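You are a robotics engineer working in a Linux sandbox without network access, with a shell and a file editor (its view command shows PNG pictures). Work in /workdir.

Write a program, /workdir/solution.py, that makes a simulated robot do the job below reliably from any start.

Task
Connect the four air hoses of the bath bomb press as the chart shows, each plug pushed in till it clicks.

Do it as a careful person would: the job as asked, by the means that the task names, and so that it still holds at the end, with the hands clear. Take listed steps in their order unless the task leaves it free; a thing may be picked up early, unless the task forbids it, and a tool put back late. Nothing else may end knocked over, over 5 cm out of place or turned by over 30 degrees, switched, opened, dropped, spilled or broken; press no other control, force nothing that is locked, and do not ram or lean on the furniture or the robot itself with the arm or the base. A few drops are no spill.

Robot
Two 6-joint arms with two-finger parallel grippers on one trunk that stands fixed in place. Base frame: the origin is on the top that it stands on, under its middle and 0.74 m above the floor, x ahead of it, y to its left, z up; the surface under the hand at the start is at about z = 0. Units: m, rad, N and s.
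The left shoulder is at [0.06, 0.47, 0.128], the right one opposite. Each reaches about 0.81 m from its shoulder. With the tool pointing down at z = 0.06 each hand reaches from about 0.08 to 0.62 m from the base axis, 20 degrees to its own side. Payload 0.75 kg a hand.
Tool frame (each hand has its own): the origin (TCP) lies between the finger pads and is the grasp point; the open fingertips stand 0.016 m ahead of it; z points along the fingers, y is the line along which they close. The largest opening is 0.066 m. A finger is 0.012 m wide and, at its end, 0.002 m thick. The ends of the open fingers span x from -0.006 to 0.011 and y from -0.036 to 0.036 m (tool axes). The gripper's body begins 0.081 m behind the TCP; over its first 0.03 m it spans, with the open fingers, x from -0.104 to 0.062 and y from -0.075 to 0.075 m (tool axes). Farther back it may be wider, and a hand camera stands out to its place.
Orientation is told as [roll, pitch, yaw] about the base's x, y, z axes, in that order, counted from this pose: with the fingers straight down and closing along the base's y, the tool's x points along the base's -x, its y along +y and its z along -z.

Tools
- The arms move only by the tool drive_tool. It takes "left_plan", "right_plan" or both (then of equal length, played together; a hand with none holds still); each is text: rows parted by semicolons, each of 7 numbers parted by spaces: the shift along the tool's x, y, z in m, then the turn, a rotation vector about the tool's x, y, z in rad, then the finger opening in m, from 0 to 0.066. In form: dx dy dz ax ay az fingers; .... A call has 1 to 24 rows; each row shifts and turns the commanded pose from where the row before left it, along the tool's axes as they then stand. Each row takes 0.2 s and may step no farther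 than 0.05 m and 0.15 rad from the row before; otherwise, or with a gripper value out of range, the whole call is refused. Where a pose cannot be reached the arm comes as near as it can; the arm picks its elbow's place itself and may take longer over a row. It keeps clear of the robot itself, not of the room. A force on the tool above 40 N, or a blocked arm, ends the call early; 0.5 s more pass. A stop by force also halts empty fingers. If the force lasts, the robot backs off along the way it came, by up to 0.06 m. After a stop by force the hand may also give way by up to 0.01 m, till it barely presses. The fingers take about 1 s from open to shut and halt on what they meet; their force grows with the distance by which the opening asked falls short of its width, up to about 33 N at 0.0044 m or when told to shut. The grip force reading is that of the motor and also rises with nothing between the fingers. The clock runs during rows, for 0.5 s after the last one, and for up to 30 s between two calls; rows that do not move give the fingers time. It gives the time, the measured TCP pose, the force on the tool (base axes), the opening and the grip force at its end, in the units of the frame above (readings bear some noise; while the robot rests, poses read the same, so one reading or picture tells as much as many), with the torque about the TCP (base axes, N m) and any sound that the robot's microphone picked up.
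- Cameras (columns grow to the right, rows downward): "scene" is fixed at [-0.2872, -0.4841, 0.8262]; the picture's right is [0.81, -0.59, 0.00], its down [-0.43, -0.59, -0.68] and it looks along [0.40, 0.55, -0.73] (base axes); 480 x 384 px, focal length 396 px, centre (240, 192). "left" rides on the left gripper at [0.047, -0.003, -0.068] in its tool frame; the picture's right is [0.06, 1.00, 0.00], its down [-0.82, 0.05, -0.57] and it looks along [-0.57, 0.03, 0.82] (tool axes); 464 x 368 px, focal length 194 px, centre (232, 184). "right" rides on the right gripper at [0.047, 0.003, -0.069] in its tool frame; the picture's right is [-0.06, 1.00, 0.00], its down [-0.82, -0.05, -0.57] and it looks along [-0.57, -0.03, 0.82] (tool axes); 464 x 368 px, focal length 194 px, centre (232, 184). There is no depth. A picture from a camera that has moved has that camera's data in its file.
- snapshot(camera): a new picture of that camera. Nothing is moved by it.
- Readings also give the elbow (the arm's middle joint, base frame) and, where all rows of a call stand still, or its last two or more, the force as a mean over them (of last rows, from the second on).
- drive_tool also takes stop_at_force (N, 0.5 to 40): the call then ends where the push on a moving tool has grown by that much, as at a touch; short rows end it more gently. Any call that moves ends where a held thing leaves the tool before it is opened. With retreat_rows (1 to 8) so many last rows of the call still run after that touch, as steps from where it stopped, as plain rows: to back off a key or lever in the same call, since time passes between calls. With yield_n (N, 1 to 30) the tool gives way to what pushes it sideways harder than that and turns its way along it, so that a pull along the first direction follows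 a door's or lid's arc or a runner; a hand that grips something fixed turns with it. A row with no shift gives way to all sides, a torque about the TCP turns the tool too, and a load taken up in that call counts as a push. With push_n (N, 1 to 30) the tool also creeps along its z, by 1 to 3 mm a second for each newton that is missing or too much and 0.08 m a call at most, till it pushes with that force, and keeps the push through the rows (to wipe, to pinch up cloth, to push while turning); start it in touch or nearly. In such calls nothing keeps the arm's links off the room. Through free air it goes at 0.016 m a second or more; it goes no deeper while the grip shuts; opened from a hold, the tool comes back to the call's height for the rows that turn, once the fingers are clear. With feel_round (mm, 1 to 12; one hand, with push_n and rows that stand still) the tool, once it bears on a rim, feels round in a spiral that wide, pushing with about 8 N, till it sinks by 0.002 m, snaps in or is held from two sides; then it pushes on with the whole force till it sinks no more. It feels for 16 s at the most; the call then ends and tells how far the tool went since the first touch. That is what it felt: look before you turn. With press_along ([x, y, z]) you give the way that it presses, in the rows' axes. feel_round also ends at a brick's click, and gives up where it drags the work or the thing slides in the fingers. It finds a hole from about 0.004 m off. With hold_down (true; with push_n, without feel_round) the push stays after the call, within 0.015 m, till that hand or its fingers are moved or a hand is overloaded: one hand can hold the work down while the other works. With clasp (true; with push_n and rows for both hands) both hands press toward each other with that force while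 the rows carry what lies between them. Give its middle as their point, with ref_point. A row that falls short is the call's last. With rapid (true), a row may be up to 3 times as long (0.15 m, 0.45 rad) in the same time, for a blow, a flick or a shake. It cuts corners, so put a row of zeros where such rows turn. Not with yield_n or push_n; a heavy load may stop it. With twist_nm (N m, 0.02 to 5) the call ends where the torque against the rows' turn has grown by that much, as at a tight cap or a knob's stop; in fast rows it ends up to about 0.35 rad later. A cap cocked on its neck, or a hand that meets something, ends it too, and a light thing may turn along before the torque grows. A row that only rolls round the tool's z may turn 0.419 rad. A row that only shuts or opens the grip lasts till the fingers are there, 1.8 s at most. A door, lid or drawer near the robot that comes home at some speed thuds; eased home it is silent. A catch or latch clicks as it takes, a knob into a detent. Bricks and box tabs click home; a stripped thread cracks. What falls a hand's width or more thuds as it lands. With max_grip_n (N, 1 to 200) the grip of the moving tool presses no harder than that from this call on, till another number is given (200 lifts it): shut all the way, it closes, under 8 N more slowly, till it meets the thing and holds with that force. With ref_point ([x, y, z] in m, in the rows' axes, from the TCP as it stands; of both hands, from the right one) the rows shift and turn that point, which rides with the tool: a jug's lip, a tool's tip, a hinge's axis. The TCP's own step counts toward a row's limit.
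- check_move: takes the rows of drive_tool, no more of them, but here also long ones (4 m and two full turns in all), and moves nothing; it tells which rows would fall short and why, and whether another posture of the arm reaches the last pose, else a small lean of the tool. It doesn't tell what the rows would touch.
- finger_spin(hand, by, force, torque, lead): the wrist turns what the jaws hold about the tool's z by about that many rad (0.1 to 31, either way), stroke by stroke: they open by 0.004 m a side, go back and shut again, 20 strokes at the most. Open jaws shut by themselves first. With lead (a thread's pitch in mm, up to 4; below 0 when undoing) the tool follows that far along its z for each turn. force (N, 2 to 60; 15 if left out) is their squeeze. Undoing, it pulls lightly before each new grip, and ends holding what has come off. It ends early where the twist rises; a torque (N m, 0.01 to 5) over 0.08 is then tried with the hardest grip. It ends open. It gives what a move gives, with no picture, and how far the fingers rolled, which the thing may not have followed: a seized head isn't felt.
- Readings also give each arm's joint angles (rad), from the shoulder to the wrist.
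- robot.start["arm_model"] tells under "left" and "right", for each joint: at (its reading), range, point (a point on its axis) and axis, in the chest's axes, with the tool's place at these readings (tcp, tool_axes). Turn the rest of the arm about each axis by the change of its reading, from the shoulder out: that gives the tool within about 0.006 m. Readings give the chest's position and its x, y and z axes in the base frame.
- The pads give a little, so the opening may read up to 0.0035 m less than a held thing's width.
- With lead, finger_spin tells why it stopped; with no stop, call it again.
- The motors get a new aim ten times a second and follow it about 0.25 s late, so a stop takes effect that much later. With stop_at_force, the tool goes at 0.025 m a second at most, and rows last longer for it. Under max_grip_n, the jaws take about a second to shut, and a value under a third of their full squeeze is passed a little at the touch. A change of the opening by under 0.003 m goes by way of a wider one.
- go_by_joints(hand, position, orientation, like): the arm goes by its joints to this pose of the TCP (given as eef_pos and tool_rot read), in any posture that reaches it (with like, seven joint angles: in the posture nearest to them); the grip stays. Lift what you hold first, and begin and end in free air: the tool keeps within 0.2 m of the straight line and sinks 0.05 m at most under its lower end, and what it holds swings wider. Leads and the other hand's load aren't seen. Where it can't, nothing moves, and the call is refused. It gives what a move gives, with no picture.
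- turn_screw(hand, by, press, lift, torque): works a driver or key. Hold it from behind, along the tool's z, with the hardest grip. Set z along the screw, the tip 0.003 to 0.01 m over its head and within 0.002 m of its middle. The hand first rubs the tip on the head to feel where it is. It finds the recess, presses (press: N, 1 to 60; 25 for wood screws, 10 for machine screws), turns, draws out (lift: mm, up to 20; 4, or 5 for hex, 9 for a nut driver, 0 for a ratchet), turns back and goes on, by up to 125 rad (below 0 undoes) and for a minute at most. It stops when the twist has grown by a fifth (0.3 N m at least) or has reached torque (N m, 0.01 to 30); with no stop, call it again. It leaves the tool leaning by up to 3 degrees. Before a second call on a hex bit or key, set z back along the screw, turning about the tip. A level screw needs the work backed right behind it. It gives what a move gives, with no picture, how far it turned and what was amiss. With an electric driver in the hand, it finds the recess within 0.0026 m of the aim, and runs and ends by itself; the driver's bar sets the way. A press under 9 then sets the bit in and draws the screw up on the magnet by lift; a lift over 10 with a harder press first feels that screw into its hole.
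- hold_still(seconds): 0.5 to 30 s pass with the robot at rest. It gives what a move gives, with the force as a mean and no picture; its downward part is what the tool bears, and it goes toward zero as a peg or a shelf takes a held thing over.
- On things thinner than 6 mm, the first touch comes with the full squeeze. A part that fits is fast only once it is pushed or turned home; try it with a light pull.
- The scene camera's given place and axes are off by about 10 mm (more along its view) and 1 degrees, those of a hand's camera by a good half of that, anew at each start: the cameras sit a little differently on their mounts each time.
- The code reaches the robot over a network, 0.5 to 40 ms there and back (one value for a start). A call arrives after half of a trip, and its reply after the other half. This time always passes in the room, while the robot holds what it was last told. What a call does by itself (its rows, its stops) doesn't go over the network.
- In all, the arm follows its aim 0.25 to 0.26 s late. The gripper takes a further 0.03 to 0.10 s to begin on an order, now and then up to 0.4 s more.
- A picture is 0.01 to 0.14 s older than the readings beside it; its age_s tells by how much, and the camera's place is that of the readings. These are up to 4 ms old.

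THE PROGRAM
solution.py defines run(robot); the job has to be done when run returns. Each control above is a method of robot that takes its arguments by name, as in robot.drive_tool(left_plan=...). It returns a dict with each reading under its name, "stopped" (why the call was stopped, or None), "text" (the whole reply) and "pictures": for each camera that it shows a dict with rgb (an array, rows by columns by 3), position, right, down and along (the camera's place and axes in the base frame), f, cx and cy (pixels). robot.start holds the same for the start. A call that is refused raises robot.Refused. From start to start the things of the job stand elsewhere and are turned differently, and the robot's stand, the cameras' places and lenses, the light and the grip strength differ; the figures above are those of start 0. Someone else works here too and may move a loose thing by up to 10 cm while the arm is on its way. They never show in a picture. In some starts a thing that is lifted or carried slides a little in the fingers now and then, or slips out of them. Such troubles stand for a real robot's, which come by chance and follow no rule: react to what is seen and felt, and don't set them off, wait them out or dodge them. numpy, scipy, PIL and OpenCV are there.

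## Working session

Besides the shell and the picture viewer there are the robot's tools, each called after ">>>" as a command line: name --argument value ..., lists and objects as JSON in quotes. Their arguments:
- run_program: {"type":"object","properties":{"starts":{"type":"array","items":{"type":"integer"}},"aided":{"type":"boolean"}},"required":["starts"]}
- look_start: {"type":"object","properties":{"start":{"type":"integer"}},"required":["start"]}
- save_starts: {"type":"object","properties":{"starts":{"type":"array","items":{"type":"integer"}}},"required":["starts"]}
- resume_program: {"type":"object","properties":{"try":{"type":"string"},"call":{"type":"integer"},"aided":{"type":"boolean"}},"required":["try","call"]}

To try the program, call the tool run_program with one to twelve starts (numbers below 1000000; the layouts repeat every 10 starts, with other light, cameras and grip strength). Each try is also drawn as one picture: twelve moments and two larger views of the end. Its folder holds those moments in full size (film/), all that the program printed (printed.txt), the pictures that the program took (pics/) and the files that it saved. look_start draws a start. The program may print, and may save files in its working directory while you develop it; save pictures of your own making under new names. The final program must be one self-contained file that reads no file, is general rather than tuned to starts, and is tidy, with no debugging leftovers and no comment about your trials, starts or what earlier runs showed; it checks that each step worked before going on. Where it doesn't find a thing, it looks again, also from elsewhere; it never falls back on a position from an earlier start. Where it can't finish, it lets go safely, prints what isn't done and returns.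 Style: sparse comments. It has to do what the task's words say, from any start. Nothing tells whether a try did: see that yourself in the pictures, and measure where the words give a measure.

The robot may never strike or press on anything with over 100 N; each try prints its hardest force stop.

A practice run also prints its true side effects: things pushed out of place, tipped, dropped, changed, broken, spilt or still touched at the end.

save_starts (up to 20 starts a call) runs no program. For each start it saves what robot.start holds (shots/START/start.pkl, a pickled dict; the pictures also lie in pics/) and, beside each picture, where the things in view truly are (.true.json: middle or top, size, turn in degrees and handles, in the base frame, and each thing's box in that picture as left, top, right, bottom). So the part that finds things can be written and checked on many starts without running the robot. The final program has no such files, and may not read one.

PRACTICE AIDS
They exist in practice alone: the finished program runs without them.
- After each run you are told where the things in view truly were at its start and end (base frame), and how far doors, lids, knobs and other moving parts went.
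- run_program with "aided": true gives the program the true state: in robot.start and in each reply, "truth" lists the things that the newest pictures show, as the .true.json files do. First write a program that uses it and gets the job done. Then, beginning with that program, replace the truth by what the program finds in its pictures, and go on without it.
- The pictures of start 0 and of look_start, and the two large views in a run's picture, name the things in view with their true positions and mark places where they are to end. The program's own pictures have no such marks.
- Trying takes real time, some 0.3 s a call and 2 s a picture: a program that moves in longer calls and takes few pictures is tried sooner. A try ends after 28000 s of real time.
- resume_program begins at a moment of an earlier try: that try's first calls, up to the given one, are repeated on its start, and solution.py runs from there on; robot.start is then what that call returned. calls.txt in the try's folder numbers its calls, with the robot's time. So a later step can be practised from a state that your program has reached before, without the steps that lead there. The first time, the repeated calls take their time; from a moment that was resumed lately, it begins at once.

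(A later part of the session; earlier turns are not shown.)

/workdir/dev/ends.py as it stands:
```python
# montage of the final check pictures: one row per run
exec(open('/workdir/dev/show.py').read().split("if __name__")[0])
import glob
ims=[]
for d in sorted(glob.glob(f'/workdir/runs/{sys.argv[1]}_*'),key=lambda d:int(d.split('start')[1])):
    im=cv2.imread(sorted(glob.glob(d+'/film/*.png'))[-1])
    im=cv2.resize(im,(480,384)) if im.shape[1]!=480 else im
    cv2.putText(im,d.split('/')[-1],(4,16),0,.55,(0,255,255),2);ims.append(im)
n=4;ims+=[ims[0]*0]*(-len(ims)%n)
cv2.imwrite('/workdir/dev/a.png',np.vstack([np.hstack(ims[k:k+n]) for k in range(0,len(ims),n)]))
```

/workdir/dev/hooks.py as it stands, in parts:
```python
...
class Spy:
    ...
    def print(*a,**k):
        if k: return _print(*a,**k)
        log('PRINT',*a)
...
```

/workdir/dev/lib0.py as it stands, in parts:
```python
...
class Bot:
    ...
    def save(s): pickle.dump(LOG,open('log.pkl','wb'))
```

View /workdir/dev/a.png

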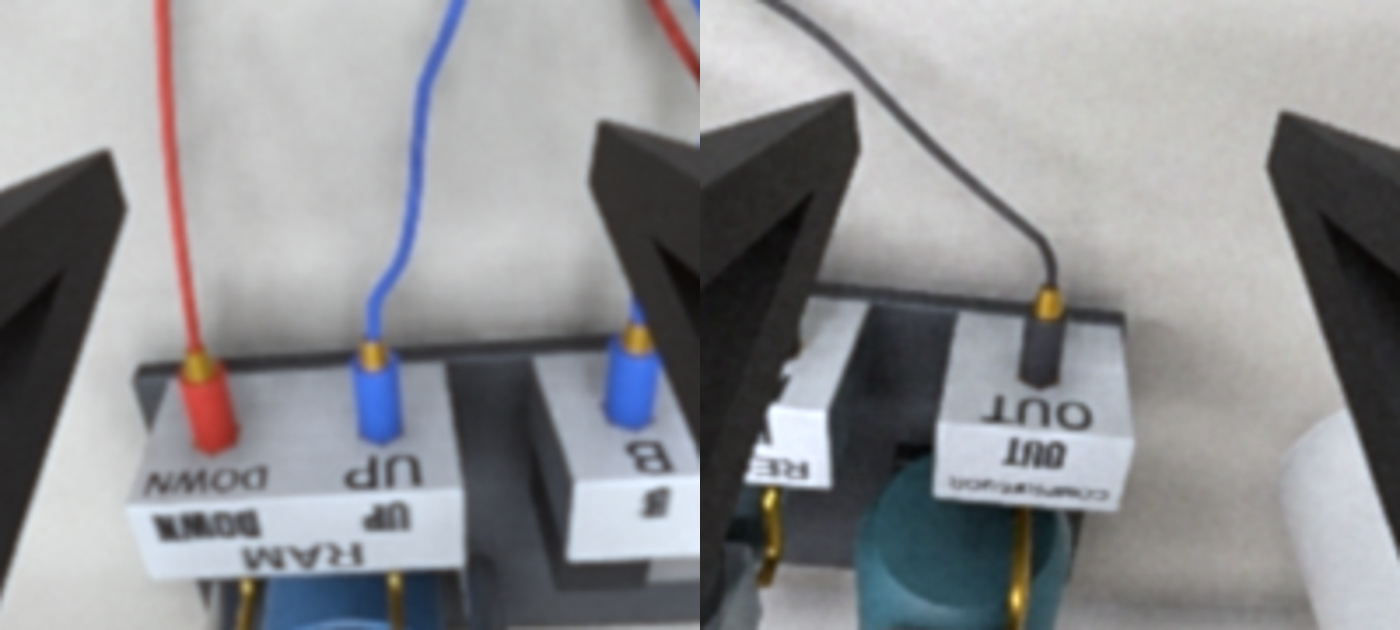

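>>> run_program --starts '[701350,712461,723572,734683,745794,756805,767916,778027,789138,790249]'

```text
start 701350: the program ran to its end; ended at 702 s after 612 calls; force stops 0; side effects: none; picture: runs/045_start701350/film.png
truly, at the start (base frame, m): black air hose middle [0.102, -0.077, 0.005]; black hose plug middle [0.078, 0.042, 0.007], turned 1.0 degrees; black hose plug middle [0.119, 0.042, 0.007], turned 0.0 degrees; yellow air hose middle [0.154, -0.113, 0.004]; yellow hose plug middle [0.157, 0.004, 0.007], turned -8.0 degrees; yellow hose plug middle [0.196, -0.002, 0.007], turned -8.0 degrees; red air hose middle [0.119, -0.015, 0.004]; red hose plug middle [0.11, 0.134, 0.007], turned -2.0 degrees; red hose plug middle [0.15, 0.132, 0.007], turned -2.0 degrees; blue air hose middle [0.155, -0.278, 0.003]; blue hose plug middle [0.055, -0.313, 0.008], turned 102.0 degrees; blue hose plug middle [0.049, -0.272, 0.007], turned 98.0 degrees; bath bomb press middle [0.355, 0.014, 0.144], turned -89.0 degrees; kitchen roll middle [0.384, 0.44, 0.115], turned 110.0 degrees
truly, at the end (base frame, m): black air hose middle [0.226, 0.176, 0.03]; black hose plug middle [0.251, 0.237, 0.045], turned -88.0 degrees; black hose plug middle [0.253, 0.147, 0.045], turned -89.0 degrees; yellow air hose middle [0.164, 0.009, 0.02]; yellow hose plug middle [0.253, 0.096, 0.045], turned 90.0 degrees; yellow hose plug middle [0.255, 0.017, 0.045], turned -87.0 degrees; red air hose middle [0.218, -0.057, 0.018]; red hose plug middle [0.256, -0.028, 0.045], turned -89.0 degrees; red hose plug middle [0.26, -0.208, 0.045], turned 93.0 degrees; blue air hose middle [0.163, -0.132, 0.022]; blue hose plug middle [0.257, -0.073, 0.046],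 turned -90.0 degrees; blue hose plug middle [0.259, -0.153, 0.045], turned -89.0 degrees; kitchen roll middle [0.384, 0.44, 0.115], turned 110.0 degrees; box lid middle [0.394, 0.59, 0.057], turned -95.0 degrees; gift box middle [0.394, 0.59, 0.029], turned -95.0 degrees; bath bomb press middle [0.355, 0.014, 0.144], turned -89.0 degrees
black plug clicked into regulator IN
black plug clicked into compressor OUT
yellow plug clicked into valve P
yellow plug clicked into regulator OUT
red plug clicked into ram DOWN
red plug clicked into valve A
blue plug clicked into ram UP
blue plug clicked into valve B
All four hoses are connected.

start 712461: the program ran to its end; ended at 632 s after 546 calls; force stops 0; side effects: none; picture: runs/045_start712461/film.png
truly, at the start (base frame, m): black air hose middle [0.225, 0.006, 0.003]; black hose plug middle [0.183, 0.12, 0.007], turned 10.0 degrees; black hose plug middle [0.225, 0.125, 0.007], turned 9.0 degrees; yellow air hose middle [0.17, -0.077, 0.003]; yellow hose plug middle [0.151, 0.043, 0.007], turned 1.0 degrees; yellow hose plug middle [0.171, 0.035, 0.007], turned 13.0 degrees; red air hose middle [0.104, -0.198, 0.005]; red hose plug middle [0.062, -0.056, 0.007], turned 11.0 degrees; red hose plug middle [0.102, -0.049, 0.007], turned 11.0 degrees; blue air hose middle [0.163, -0.266, 0.014]; blue hose plug middle [0.066, -0.299, 0.007], turned 91.0 degrees; blue hose plug middle [0.066, -0.26, 0.008], turned 88.0 degrees; bath bomb press middle [0.398, 0.017, 0.144], turned -90.0 degrees; kitchen roll middle [0.434, 0.44, 0.115], turned 110.0 degrees
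truly, at the end (base frame, m): black air hose middle [0.192, 0.169, 0.019]; black hose plug middle [0.298, 0.242, 0.045], turned -89.0 degrees; black hose plug middle [0.298, 0.152, 0.045], turned -90.0 degrees; yellow air hose middle [0.191, 0.039, 0.02]; yellow hose plug middle [0.298, 0.102, 0.045], turned -89.0 degrees; yellow hose plug middle [0.298, 0.022, 0.045], turned -89.0 degrees; red air hose middle [0.166, -0.12, 0.014]; red hose plug middle [0.298, -0.023, 0.045], turned -86.0 degrees; red hose plug middle [0.298, -0.203, 0.045], turned -90.0 degrees; blue air hose middle [0.211, -0.104, 0.02]; blue hose plug middle [0.299, -0.068, 0.045], turned 91.0 degrees; blue hose plug middle [0.299, -0.148, 0.045], turned 90.0 degrees; kitchen roll middle [0.434, 0.44, 0.115], turned 110.0 degrees; box lid middle [0.444, 0.59, 0.057], turned -95.0 degrees; gift box middle [0.444, 0.59, 0.029], turned -95.0 degrees
black plug clicked into regulator IN
black plug clicked into compressor OUT
yellow plug clicked into valve P
yellow plug clicked into regulator OUT
red plug clicked into ram DOWN
red plug clicked into valve A
blue plug clicked into ram UP
blue plug clicked into valve B
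All four hoses are connected.

start 723572: the program ran to its end; ended at 891 s after 819 calls; force stops 0; side effects: none; picture: runs/045_start723572/film.png
truly, at the start (base frame, m): black air hose middle [0.211, -0.057, 0.003]; black hose plug middle [0.145, 0.042, 0.007], turned 26.0 degrees; black hose plug middle [0.181, 0.06, 0.007], turned 26.0 degrees; yellow air hose middle [0.192, -0.133, 0.005]; yellow hose plug middle [0.199, -0.016, 0.007], turned -8.0 degrees; yellow hose plug middle [0.241, -0.024, 0.007], turned -8.0 degrees; red air hose middle [0.035, -0.191, 0.003]; red hose plug middle [0.07, -0.047, 0.007], turned -19.0 degrees; red hose plug middle [0.108, -0.06, 0.007], turned -19.0 degrees; blue air hose middle [0.195, -0.323, 0.003]; blue hose plug middle [0.094, -0.354, 0.007], turned 99.0 degrees; blue hose plug middle [0.089, -0.312, 0.007], turned 97.0 degrees; bath bomb press middle [0.38, 0.011, 0.144], turned -88.0 degrees; kitchen roll middle [0.434, 0.39, 0.115], turned 110.0 degrees
truly, at the end (base frame, m): black air hose middle [0.181, 0.146, 0.017]; black hose plug middle [0.273, 0.233, 0.045], turned -87.0 degrees; black hose plug middle [0.276, 0.143, 0.045], turned -87.0 degrees; yellow air hose middle [0.167, 0.04, 0.021]; yellow hose plug middle [0.278, 0.093, 0.045], turned -88.0 degrees; yellow hose plug middle [0.281, 0.013, 0.045], turned -88.0 degrees; red air hose middle [0.147, -0.127, 0.015]; red hose plug middle [0.282, -0.032, 0.045], turned -87.0 degrees; red hose plug middle [0.289, -0.212, 0.045], turned -85.0 degrees; blue air hose middle [0.194, -0.106, 0.023]; blue hose plug middle [0.284, -0.077, 0.045], turned 87.0 degrees; blue hose plug middle [0.287, -0.157, 0.045], turned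 -88.0 degrees; kitchen roll middle [0.434, 0.39, 0.115], turned 110.0 degrees; box lid middle [0.444, 0.54, 0.057], turned -95.0 degrees; gift box middle [0.444, 0.54, 0.029], turned -95.0 degrees; box lid middle [0.334, 0.67, 0.057], turned -86.0 degrees
black plug clicked into regulator IN
black plug clicked into compressor OUT
yellow plug clicked into valve P
yellow plug for regulator OUT: stopped in row 2 (left hand): the held thing left the tool; the commanded pose is now the measured one
yellow plug clicked into regulator OUT
red plug clicked into ram DOWN
red plug clicked into valve A
blue plug for ram UP: stopped in row 2 (right hand): the held thing left the tool; the commanded pose is now the measured one
blue plug clicked into ram UP
blue plug clicked into valve B
All four hoses are connected.

start 734683: the program ran to its end; ended at 663 s after 570 calls; force stops 0; side effects: none; picture: runs/045_start734683/film.png
truly, at the start (base frame, m): black air hose middle [0.207, 0.107, 0.003]; black hose plug middle [0.162, 0.221, 0.007], turned 11.0 degrees; black hose plug middle [0.202, 0.226, 0.007], turned 12.0 degrees; yellow air hose middle [0.222, -0.08, 0.007]; yellow hose plug middle [0.177, 0.033, 0.008], turned 20.0 degrees; yellow hose plug middle [0.219, 0.034, 0.009], turned 1.0 degrees; red air hose middle [0.159, 0.028, 0.003]; red hose plug middle [0.072, 0.148, 0.007], turned 32.0 degrees; red hose plug middle [0.106, 0.169, 0.007], turned 32.0 degrees; blue air hose middle [0.183, -0.297, 0.003]; blue hose plug middle [0.082, -0.266, 0.007], turned 64.0 degrees; blue hose plug middle [0.102, -0.228, 0.007], turned 63.0 degrees; bath bomb press middle [0.379, 0.07, 0.144], turned -86.0 degrees; kitchen roll middle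 [0.434, 0.49, 0.115], turned 110.0 degrees
truly, at the end (base frame, m): black air hose middle [0.182, 0.185, 0.018]; black hose plug middle [0.263, 0.286, 0.045], turned -85.0 degrees; black hose plug middle [0.27, 0.197, 0.045], turned -85.0 degrees; yellow air hose middle [0.165, 0.09, 0.022]; yellow hose plug middle [0.274, 0.147, 0.045], turned -85.0 degrees; yellow hose plug middle [0.28, 0.067, 0.045], turned -85.0 degrees; red air hose middle [0.173, -0.067, 0.021]; red hose plug middle [0.283, 0.022, 0.045], turned 94.0 degrees; red hose plug middle [0.296, -0.157, 0.045], turned 94.0 degrees; blue air hose middle [0.195, -0.085, 0.022]; blue hose plug middle [0.286, -0.023, 0.045], turned -85.0 degrees; blue hose plug middle [0.292, -0.102, 0.045], turned -86.0 degrees; kitchen roll middle [0.434, 0.49, 0.115], turned 110.0 degrees; bath bomb press middle [0.379, 0.07, 0.144], turned -86.0 degrees; box lid middle [0.444, 0.64, 0.057], turned -95.0 degrees; gift box middle [0.444, 0.64, 0.029], turned -95.0 degrees
black plug clicked into regulator IN
black plug clicked into compressor OUT
yellow plug clicked into regulator OUT
yellow plug clicked into valve P
red plug clicked into ram DOWN
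red plug clicked into valve A
blue plug clicked into ram UP
blue plug clicked into valve B
All four hoses are connected.

start 745794: the program ran to its end; ended at 655 s after 601 calls; force stops 0; side effects: none; picture: runs/045_start745794/film.png
truly, at the start (base frame, m): black air hose middle [0.165, -0.017, 0.003]; black hose plug middle [0.176, 0.103, 0.007], turned -13.0 degrees; black hose plug middle [0.215, 0.093, 0.007], turned -13.0 degrees; yellow air hose middle [0.203, -0.132, 0.003]; yellow hose plug middle [0.201, -0.015, 0.008], turned 1.0 degrees; yellow hose plug middle [0.238, -0.019, 0.007], turned -7.0 degrees; red air hose middle [0.085, -0.204, 0.003]; red hose plug middle [0.104, -0.055, 0.007], turned 1.0 degrees; blue air hose middle [0.184, -0.337, 0.004]; blue hose plug middle [0.079, -0.356, 0.007], turned 90.0 degrees; bath bomb press middle [0.407, -0.022, 0.144], turned -94.0 degrees; kitchen roll middle [0.434, 0.39, 0.115], turned 110.0 degrees
truly, at the end (base frame, m): black air hose middle [0.208, 0.152, 0.02]; black hose plug middle [0.322, 0.209, 0.045], turned -93.0 degrees; black hose plug middle [0.316, 0.119, 0.045], turned -94.0 degrees; yellow air hose middle [0.201, 0.015, 0.021]; yellow hose plug middle [0.313, 0.069, 0.045], turned -93.0 degrees; yellow hose plug middle [0.308, -0.011, 0.045], turned -93.0 degrees; red air hose middle [0.17, -0.143, 0.015]; red hose plug middle [0.306, -0.056, 0.045], turned -91.0 degrees; red hose plug middle [0.294, -0.235, 0.045], turned -92.0 degrees; blue air hose middle [0.201, -0.137, 0.027]; blue hose plug middle [0.303, -0.101, 0.045], turned -94.0 degrees; blue hose plug middle [0.298, -0.18, 0.045], turned -94.0 degrees; kitchen roll middle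 [0.434, 0.39, 0.115], turned 110.0 degrees; box lid middle [0.444, 0.54, 0.057], turned -95.0 degrees; gift box middle [0.444, 0.54, 0.029], turned -95.0 degrees; bath bomb press middle [0.407, -0.022, 0.144], turned -94.0 degrees
black plug clicked into regulator IN
black plug clicked into compressor OUT
yellow plug clicked into valve P
yellow plug clicked into regulator OUT
red plug clicked into ram DOWN
red plug clicked into valve A
blue plug clicked into ram UP
blue plug clicked into valve B
All four hoses are connected.

start 756805: the program ran to its end; ended at 888 s after 705 calls; force stops 0; side effects: none; picture: runs/045_start756805/film.png
truly, at the start (base frame, m): black air hose middle [0.11, 0.0, 0.003]; black hose plug middle [0.152, 0.114, 0.007], turned -29.0 degrees; black hose plug middle [0.186, 0.094, 0.007], turned -29.0 degrees; yellow air hose middle [0.242, -0.235, 0.004]; yellow hose plug middle [0.207, -0.122, 0.007], turned 9.0 degrees; yellow hose plug middle [0.247, -0.116, 0.007], turned 9.0 degrees; red air hose middle [0.061, -0.227, 0.003]; red hose plug middle [0.059, -0.079, 0.011], turned 0.0 degrees; red hose plug middle [0.102, -0.082, 0.008], turned -7.0 degrees; blue air hose middle [0.189, -0.301, 0.004]; blue hose plug middle [0.093, -0.349, 0.007], turned 108.0 degrees; blue hose plug middle [0.088, -0.318, 0.007], turned 115.0 degrees; bath bomb press middle [0.387, -0.033, 0.144], turned -89.0 degrees; kitchen roll middle [0.434, 0.39, 0.115], turned 110.0 degrees
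truly, at the end (base frame, m): black air hose middle [0.171, 0.128, 0.02]; black hose plug middle [0.282, 0.189, 0.045], turned -88.0 degrees; black hose plug middle [0.284, 0.1, 0.045], turned -86.0 degrees; yellow air hose middle [0.188, -0.024, 0.019]; yellow hose plug middle [0.285, 0.05, 0.045], turned -88.0 degrees; yellow hose plug middle [0.287, -0.03, 0.045], turned -86.0 degrees; red air hose middle [0.153, -0.171, 0.014]; red hose plug middle [0.288, -0.075, 0.045], turned -89.0 degrees; red hose plug middle [0.293, -0.255, 0.045], turned -88.0 degrees; blue air hose middle [0.213, -0.136, 0.024]; blue hose plug middle [0.29, -0.12, 0.045], turned 92.0 degrees; blue hose plug middle [0.29, -0.2, 0.045], turned -94.0 degrees; kitchen roll middle [0.434, 0.39, 0.115], turned 110.0 degrees; bath bomb press middle [0.387, -0.033, 0.144], turned -89.0 degrees
black plug clicked into regulator IN
black plug clicked into compressor OUT
yellow plug clicked into valve P
yellow plug clicked into regulator OUT
red plug clicked into ram DOWN
red plug clicked into valve A
blue plug clicked into valve B
blue plug clicked into ram UP
All four hoses are connected.

start 767916: the program ran to its end; ended at 740 s after 620 calls; force stops 0; side effects: none; picture: runs/045_start767916/film.png
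truly, at the start (base frame, m): black air hose middle [0.139, 0.051, 0.005]; black hose plug middle [0.155, 0.169, 0.007], turned -15.0 degrees; black hose plug middle [0.193, 0.159, 0.007], turned -15.0 degrees; yellow air hose middle [0.175, -0.038, 0.006]; yellow hose plug middle [0.204, 0.076, 0.007], turned -22.0 degrees; yellow hose plug middle [0.241, 0.061, 0.007], turned -22.0 degrees; red air hose middle [0.134, 0.01, 0.004]; red hose plug middle [0.063, 0.142, 0.007], turned 22.0 degrees; red hose plug middle [0.101, 0.156, 0.007], turned 21.0 degrees; blue air hose middle [0.197, -0.298, 0.003]; blue hose plug middle [0.091, -0.296, 0.007], turned 80.0 degrees; blue hose plug middle [0.1, -0.254, 0.007], turned 78.0 degrees; kitchen roll middle [0.434, 0.49, 0.115], turned 110.0 degrees; bath bomb press middle [0.411, 0.084, 0.144], turned -93.0 degrees
truly, at the end (base frame, m): black air hose middle [0.241, 0.209, 0.021]; black hose plug middle [0.319, 0.225, 0.045], turned -91.0 degrees; yellow air hose middle [0.223, 0.089, 0.02]; yellow hose plug middle [0.316, 0.175, 0.045], turned -93.0 degrees; yellow hose plug middle [0.312, 0.095, 0.045], turned -93.0 degrees; red air hose middle [0.183, -0.036, 0.017]; red hose plug middle [0.309, 0.05, 0.045], turned -93.0 degrees; red hose plug middle [0.298, -0.13, 0.045], turned -92.0 degrees; blue air hose middle [0.206, -0.045, 0.025]; blue hose plug middle [0.306, 0.004, 0.045], turned -92.0 degrees; blue hose plug middle [0.301, -0.075, 0.045], turned -94.0 degrees; kitchen roll middle [0.434, 0.49, 0.115], turned 110.0 degrees; bath bomb press middle [0.411, 0.084, 0.144], turned -93.0 degrees; box lid middle [0.444, 0.64, 0.057], turned -95.0 degrees; gift box middle [0.444, 0.64, 0.029], turned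 -95.0 degrees
black plug clicked into regulator IN
black plug clicked into compressor OUT
yellow plug clicked into valve P
yellow plug clicked into regulator OUT
red plug clicked into ram DOWN
red plug clicked into valve A
blue plug clicked into ram UP
blue plug clicked into valve B
All four hoses are connected.

start 778027: the program ran to its end; ended at 670 s after 560 calls; force stops 0; side effects: none; picture: runs/045_start778027/film.png
truly, at the start (base frame, m): black air hose middle [0.141, 0.065, 0.003]; black hose plug middle [0.129, 0.185, 0.007], turned -3.0 degrees; black hose plug middle [0.169, 0.183, 0.007], turned -3.0 degrees; yellow air hose middle [0.275, -0.07, 0.003]; yellow hose plug middle [0.2, 0.021, 0.007], turned 31.0 degrees; yellow hose plug middle [0.235, 0.041, 0.007], turned 30.0 degrees; red air hose middle [0.078, -0.059, 0.003]; red hose plug middle [0.071, 0.089, 0.007], turned -2.0 degrees; red hose plug middle [0.11, 0.087, 0.007], turned -2.0 degrees; blue air hose middle [0.168, -0.274, 0.003]; blue hose plug middle [0.062, -0.273, 0.007], turned 81.0 degrees; bath bomb press middle [0.412, 0.104, 0.144], turned -87.0 degrees; kitchen roll middle [0.434, 0.49, 0.115], turned 110.0 degrees
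truly, at the end (base frame, m): black air hose middle [0.195, 0.249, 0.021]; black hose plug middle [0.3, 0.323, 0.045], turned -86.0 degrees; black hose plug middle [0.305, 0.233, 0.045], turned -87.0 degrees; yellow air hose middle [0.209, 0.109, 0.022]; yellow hose plug middle [0.308, 0.183, 0.045], turned -86.0 degrees; yellow hose plug middle [0.313, 0.103, 0.045], turned -86.0 degrees; red air hose middle [0.182, -0.046, 0.015]; red hose plug middle [0.315, 0.058, 0.045], turned -86.0 degrees; red hose plug middle [0.326, -0.121, 0.045], turned -85.0 degrees; blue air hose middle [0.223, -0.041, 0.022]; blue hose plug middle [0.318, 0.014, 0.045], turned -86.0 degrees; blue hose plug middle [0.323, -0.066, 0.045], turned -87.0 degrees; kitchen roll middle [0.434, 0.49, 0.115], turned 110.0 degrees; bath bomb press middle [0.412, 0.104, 0.144], turned -87.0 degrees
black plug clicked into regulator IN
black plug clicked into compressor OUT
yellow plug clicked into valve P
yellow plug clicked into regulator OUT
red plug clicked into ram DOWN
red plug clicked into valve A
blue plug clicked into ram UP
blue plug clicked into valve B
All four hoses are connected.

start 789138: the program ran to its end; ended at 959 s after 840 calls; force stops 0; side effects: none; picture: runs/045_start789138/film.png
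truly, at the start (base frame, m): black air hose middle [0.132, 0.041, 0.003]; black hose plug middle [0.105, 0.158, 0.007], turned 5.0 degrees; black hose plug middle [0.144, 0.161, 0.007], turned 5.0 degrees; yellow air hose middle [0.168, 0.09, 0.007]; yellow hose plug middle [0.197, 0.205, 0.007], turned -26.0 degrees; yellow hose plug middle [0.233, 0.188, 0.007], turned -26.0 degrees; red air hose middle [0.082, -0.092, 0.003]; red hose plug middle [0.059, 0.056, 0.007], turned 1.0 degrees; red hose plug middle [0.099, 0.057, 0.007], turned 1.0 degrees; blue air hose middle [0.156, -0.276, 0.003]; blue hose plug middle [0.055, -0.257, 0.007], turned 73.0 degrees; blue hose plug middle [0.057, -0.241, 0.007], turned 78.0 degrees; bath bomb press middle [0.38, 0.045, 0.144], turned -92.0 degrees; kitchen roll middle [0.434, 0.49, 0.115], turned 110.0 degrees
truly, at the end (base frame, m): black air hose middle [0.214, 0.178, 0.024]; black hose plug middle [0.286, 0.273, 0.045], turned 89.0 degrees; black hose plug middle [0.284, 0.183, 0.045], turned -92.0 degrees; yellow air hose middle [0.185, 0.069, 0.026]; yellow hose plug middle [0.283, 0.133, 0.045], turned 88.0 degrees; yellow hose plug middle [0.28, 0.053, 0.045], turned -91.0 degrees; red air hose middle [0.14, -0.096, 0.014]; red hose plug middle [0.279, 0.008, 0.045], turned -92.0 degrees; red hose plug middle [0.273, -0.171, 0.045], turned -91.0 degrees; blue air hose middle [0.179, -0.081, 0.022]; blue hose plug middle [0.277, -0.037, 0.046], turned -93.0 degrees; blue hose plug middle [0.275, -0.117, 0.045], turned -92.0 degrees; kitchen roll middle [0.434, 0.49, 0.115], turned 110.0 degrees; box lid middle [0.444, 0.64, 0.057], turned -95.0 degrees; bath bomb press middle [0.38, 0.045, 0.144], turned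 -92.0 degrees; gift box middle [0.444, 0.64, 0.029], turned -95.0 degrees
black plug clicked into regulator IN
black plug clicked into compressor OUT
yellow plug clicked into valve P
yellow plug clicked into regulator OUT
red plug clicked into ram DOWN
red plug clicked into valve A
blue plug clicked into ram UP
blue plug clicked into valve B
All four hoses are connected.

start 790249: the program ran to its end; ended at 804 s after 709 calls; force stops 0; side effects: none; picture: runs/045_start790249/film.png
truly, at the start (base frame, m): black air hose middle [0.213, 0.048, 0.005]; black hose plug middle [0.163, 0.157, 0.007], turned 15.0 degrees; black hose plug middle [0.201, 0.167, 0.007], turned 15.0 degrees; yellow air hose middle [0.214, -0.094, 0.003]; yellow hose plug middle [0.187, 0.021, 0.007], turned 5.0 degrees; yellow hose plug middle [0.227, 0.024, 0.007], turned 4.0 degrees; red air hose middle [0.064, -0.074, 0.003]; red hose plug middle [0.064, 0.074, 0.007], turned -5.0 degrees; red hose plug middle [0.104, 0.071, 0.007], turned -5.0 degrees; blue air hose middle [0.208, -0.285, 0.003]; blue hose plug middle [0.102, -0.284, 0.007], turned 81.0 degrees; blue hose plug middle [0.11, -0.242, 0.007], turned 79.0 degrees; bath bomb press middle [0.371, 0.067, 0.144], turned -92.0 degrees; kitchen roll middle [0.434, 0.49, 0.115], turned 110.0 degrees
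truly, at the end (base frame, m): black air hose middle [0.175, 0.224, 0.018]; black hose plug middle [0.281, 0.296, 0.045], turned -92.0 degrees; black hose plug middle [0.277, 0.206, 0.045], turned -92.0 degrees; yellow air hose middle [0.16, 0.122, 0.024]; yellow hose plug middle [0.275, 0.156, 0.045], turned -92.0 degrees; yellow hose plug middle [0.272, 0.076, 0.045], turned -92.0 degrees; red air hose middle [0.133, -0.068, 0.016]; red hose plug middle [0.27, 0.031, 0.045], turned -92.0 degrees; red hose plug middle [0.263, -0.148, 0.045], turned -91.0 degrees; blue air hose middle [0.168, -0.056, 0.023]; blue hose plug middle [0.268, -0.014, 0.045], turned -92.0 degrees; blue hose plug middle [0.265, -0.093, 0.045], turned -92.0 degrees; kitchen roll middle [0.434, 0.49, 0.115], turned 110.0 degrees; bath bomb press middle [0.371, 0.067, 0.144], turned -92.0 degrees; box lid middle [0.444, 0.64, 0.057], turned -95.0 degrees; gift box middle [0.444, 0.64, 0.029], turned -95.0 degrees
black plug clicked into regulator IN
black plug clicked into compressor OUT
yellow plug clicked into regulator OUT
yellow plug clicked into valve P
red plug clicked into ram DOWN
red plug clicked into valve A
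blue plug clicked into ram UP
blue plug clicked into valve B
All four hoses are connected.
```

```bash
cd /workdir; python3 dev/ends.py 045; python3 - <<'E'
import glob,os
from PIL import Image
W=Image.new('RGB',(1400,630))
for i,(run,k) in enumerate((('045_start756805',-2),('045_start767916',-8))):
    fs=sorted(glob.glob(f'runs/{run}/pics/*.png'),key=lambda f:int(os.path.basename(f).split('_')[0])); print(fs[k])
    W.paste(Image.open(fs[k]).convert('RGB').crop((132,120,332,300)).resize((700,630),Image.BICUBIC),(700*i,0))
W.save('dev/b.png')
E
cmp solution.py clean_v10.py && echo same
```

```text
runs/045_start756805/pics/756_right.png
runs/045_start767916/pics/649_left.png
same
```

View /workdir/dev/a.png

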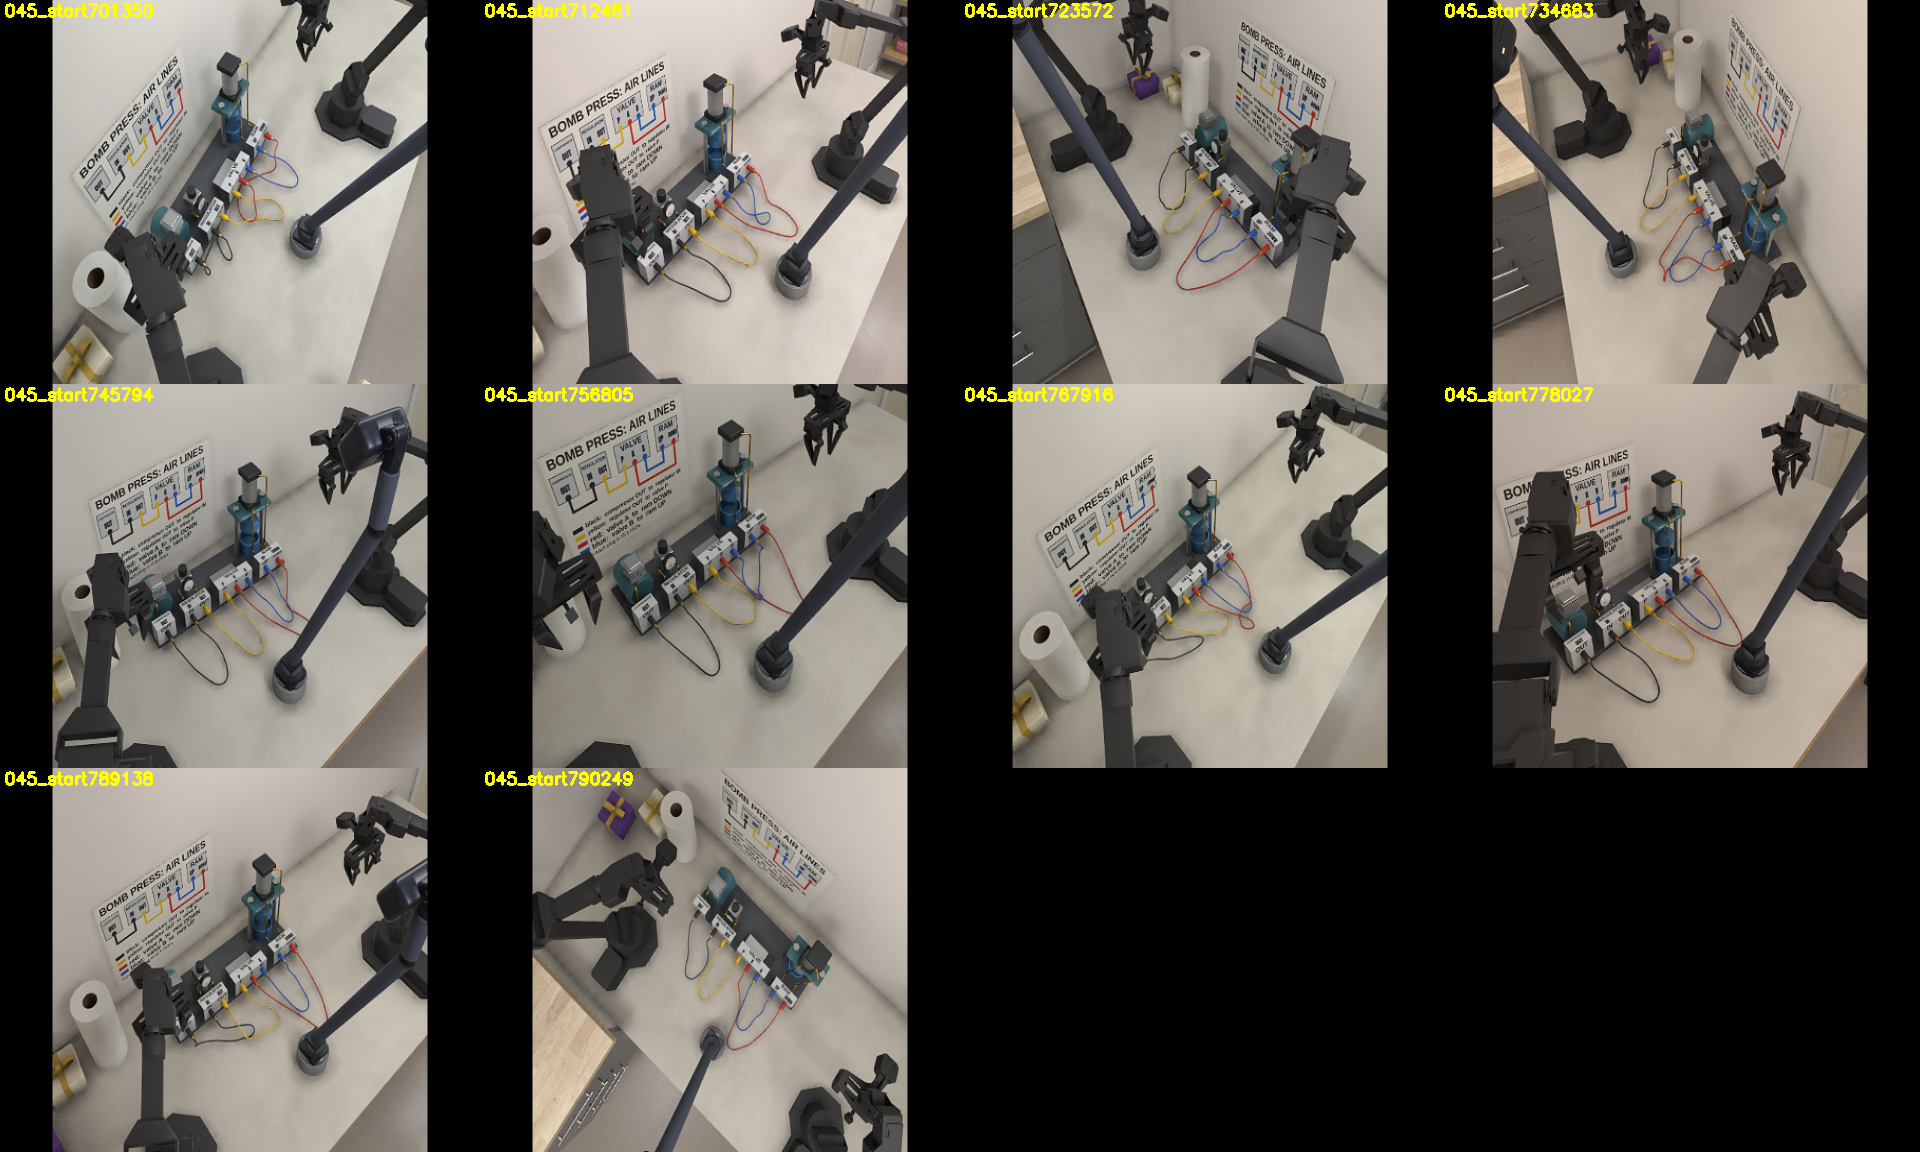

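View /workdir/dev/b.png

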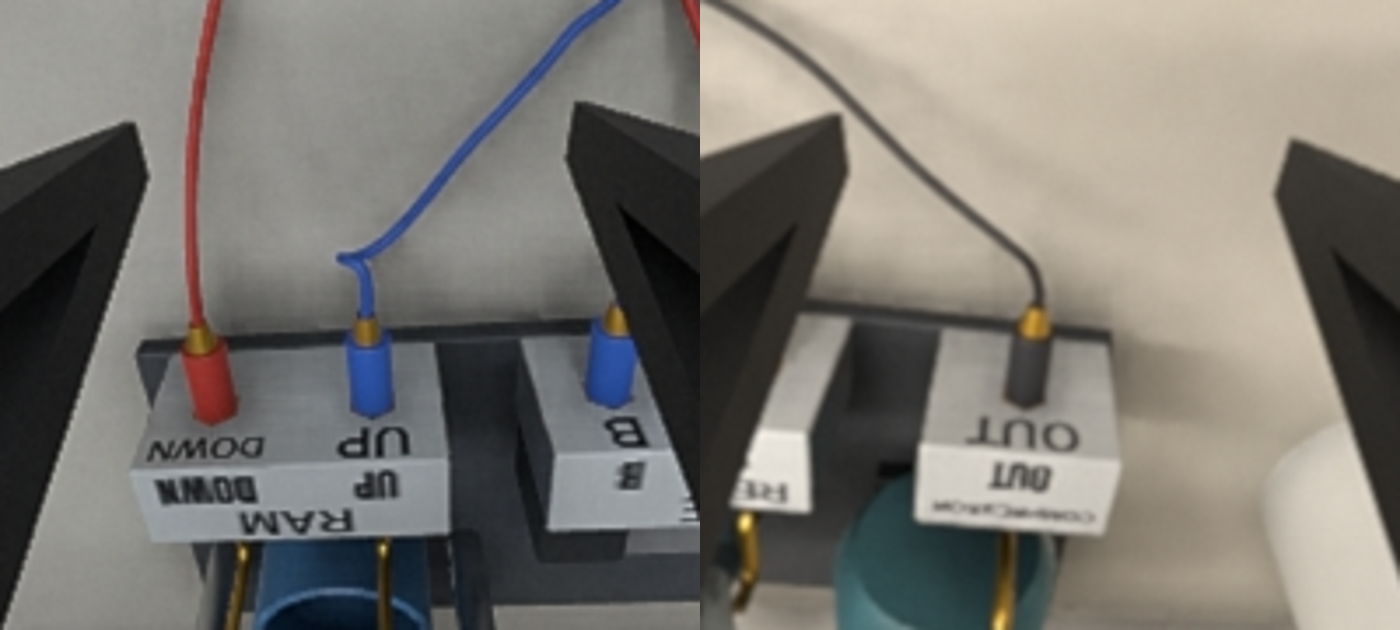

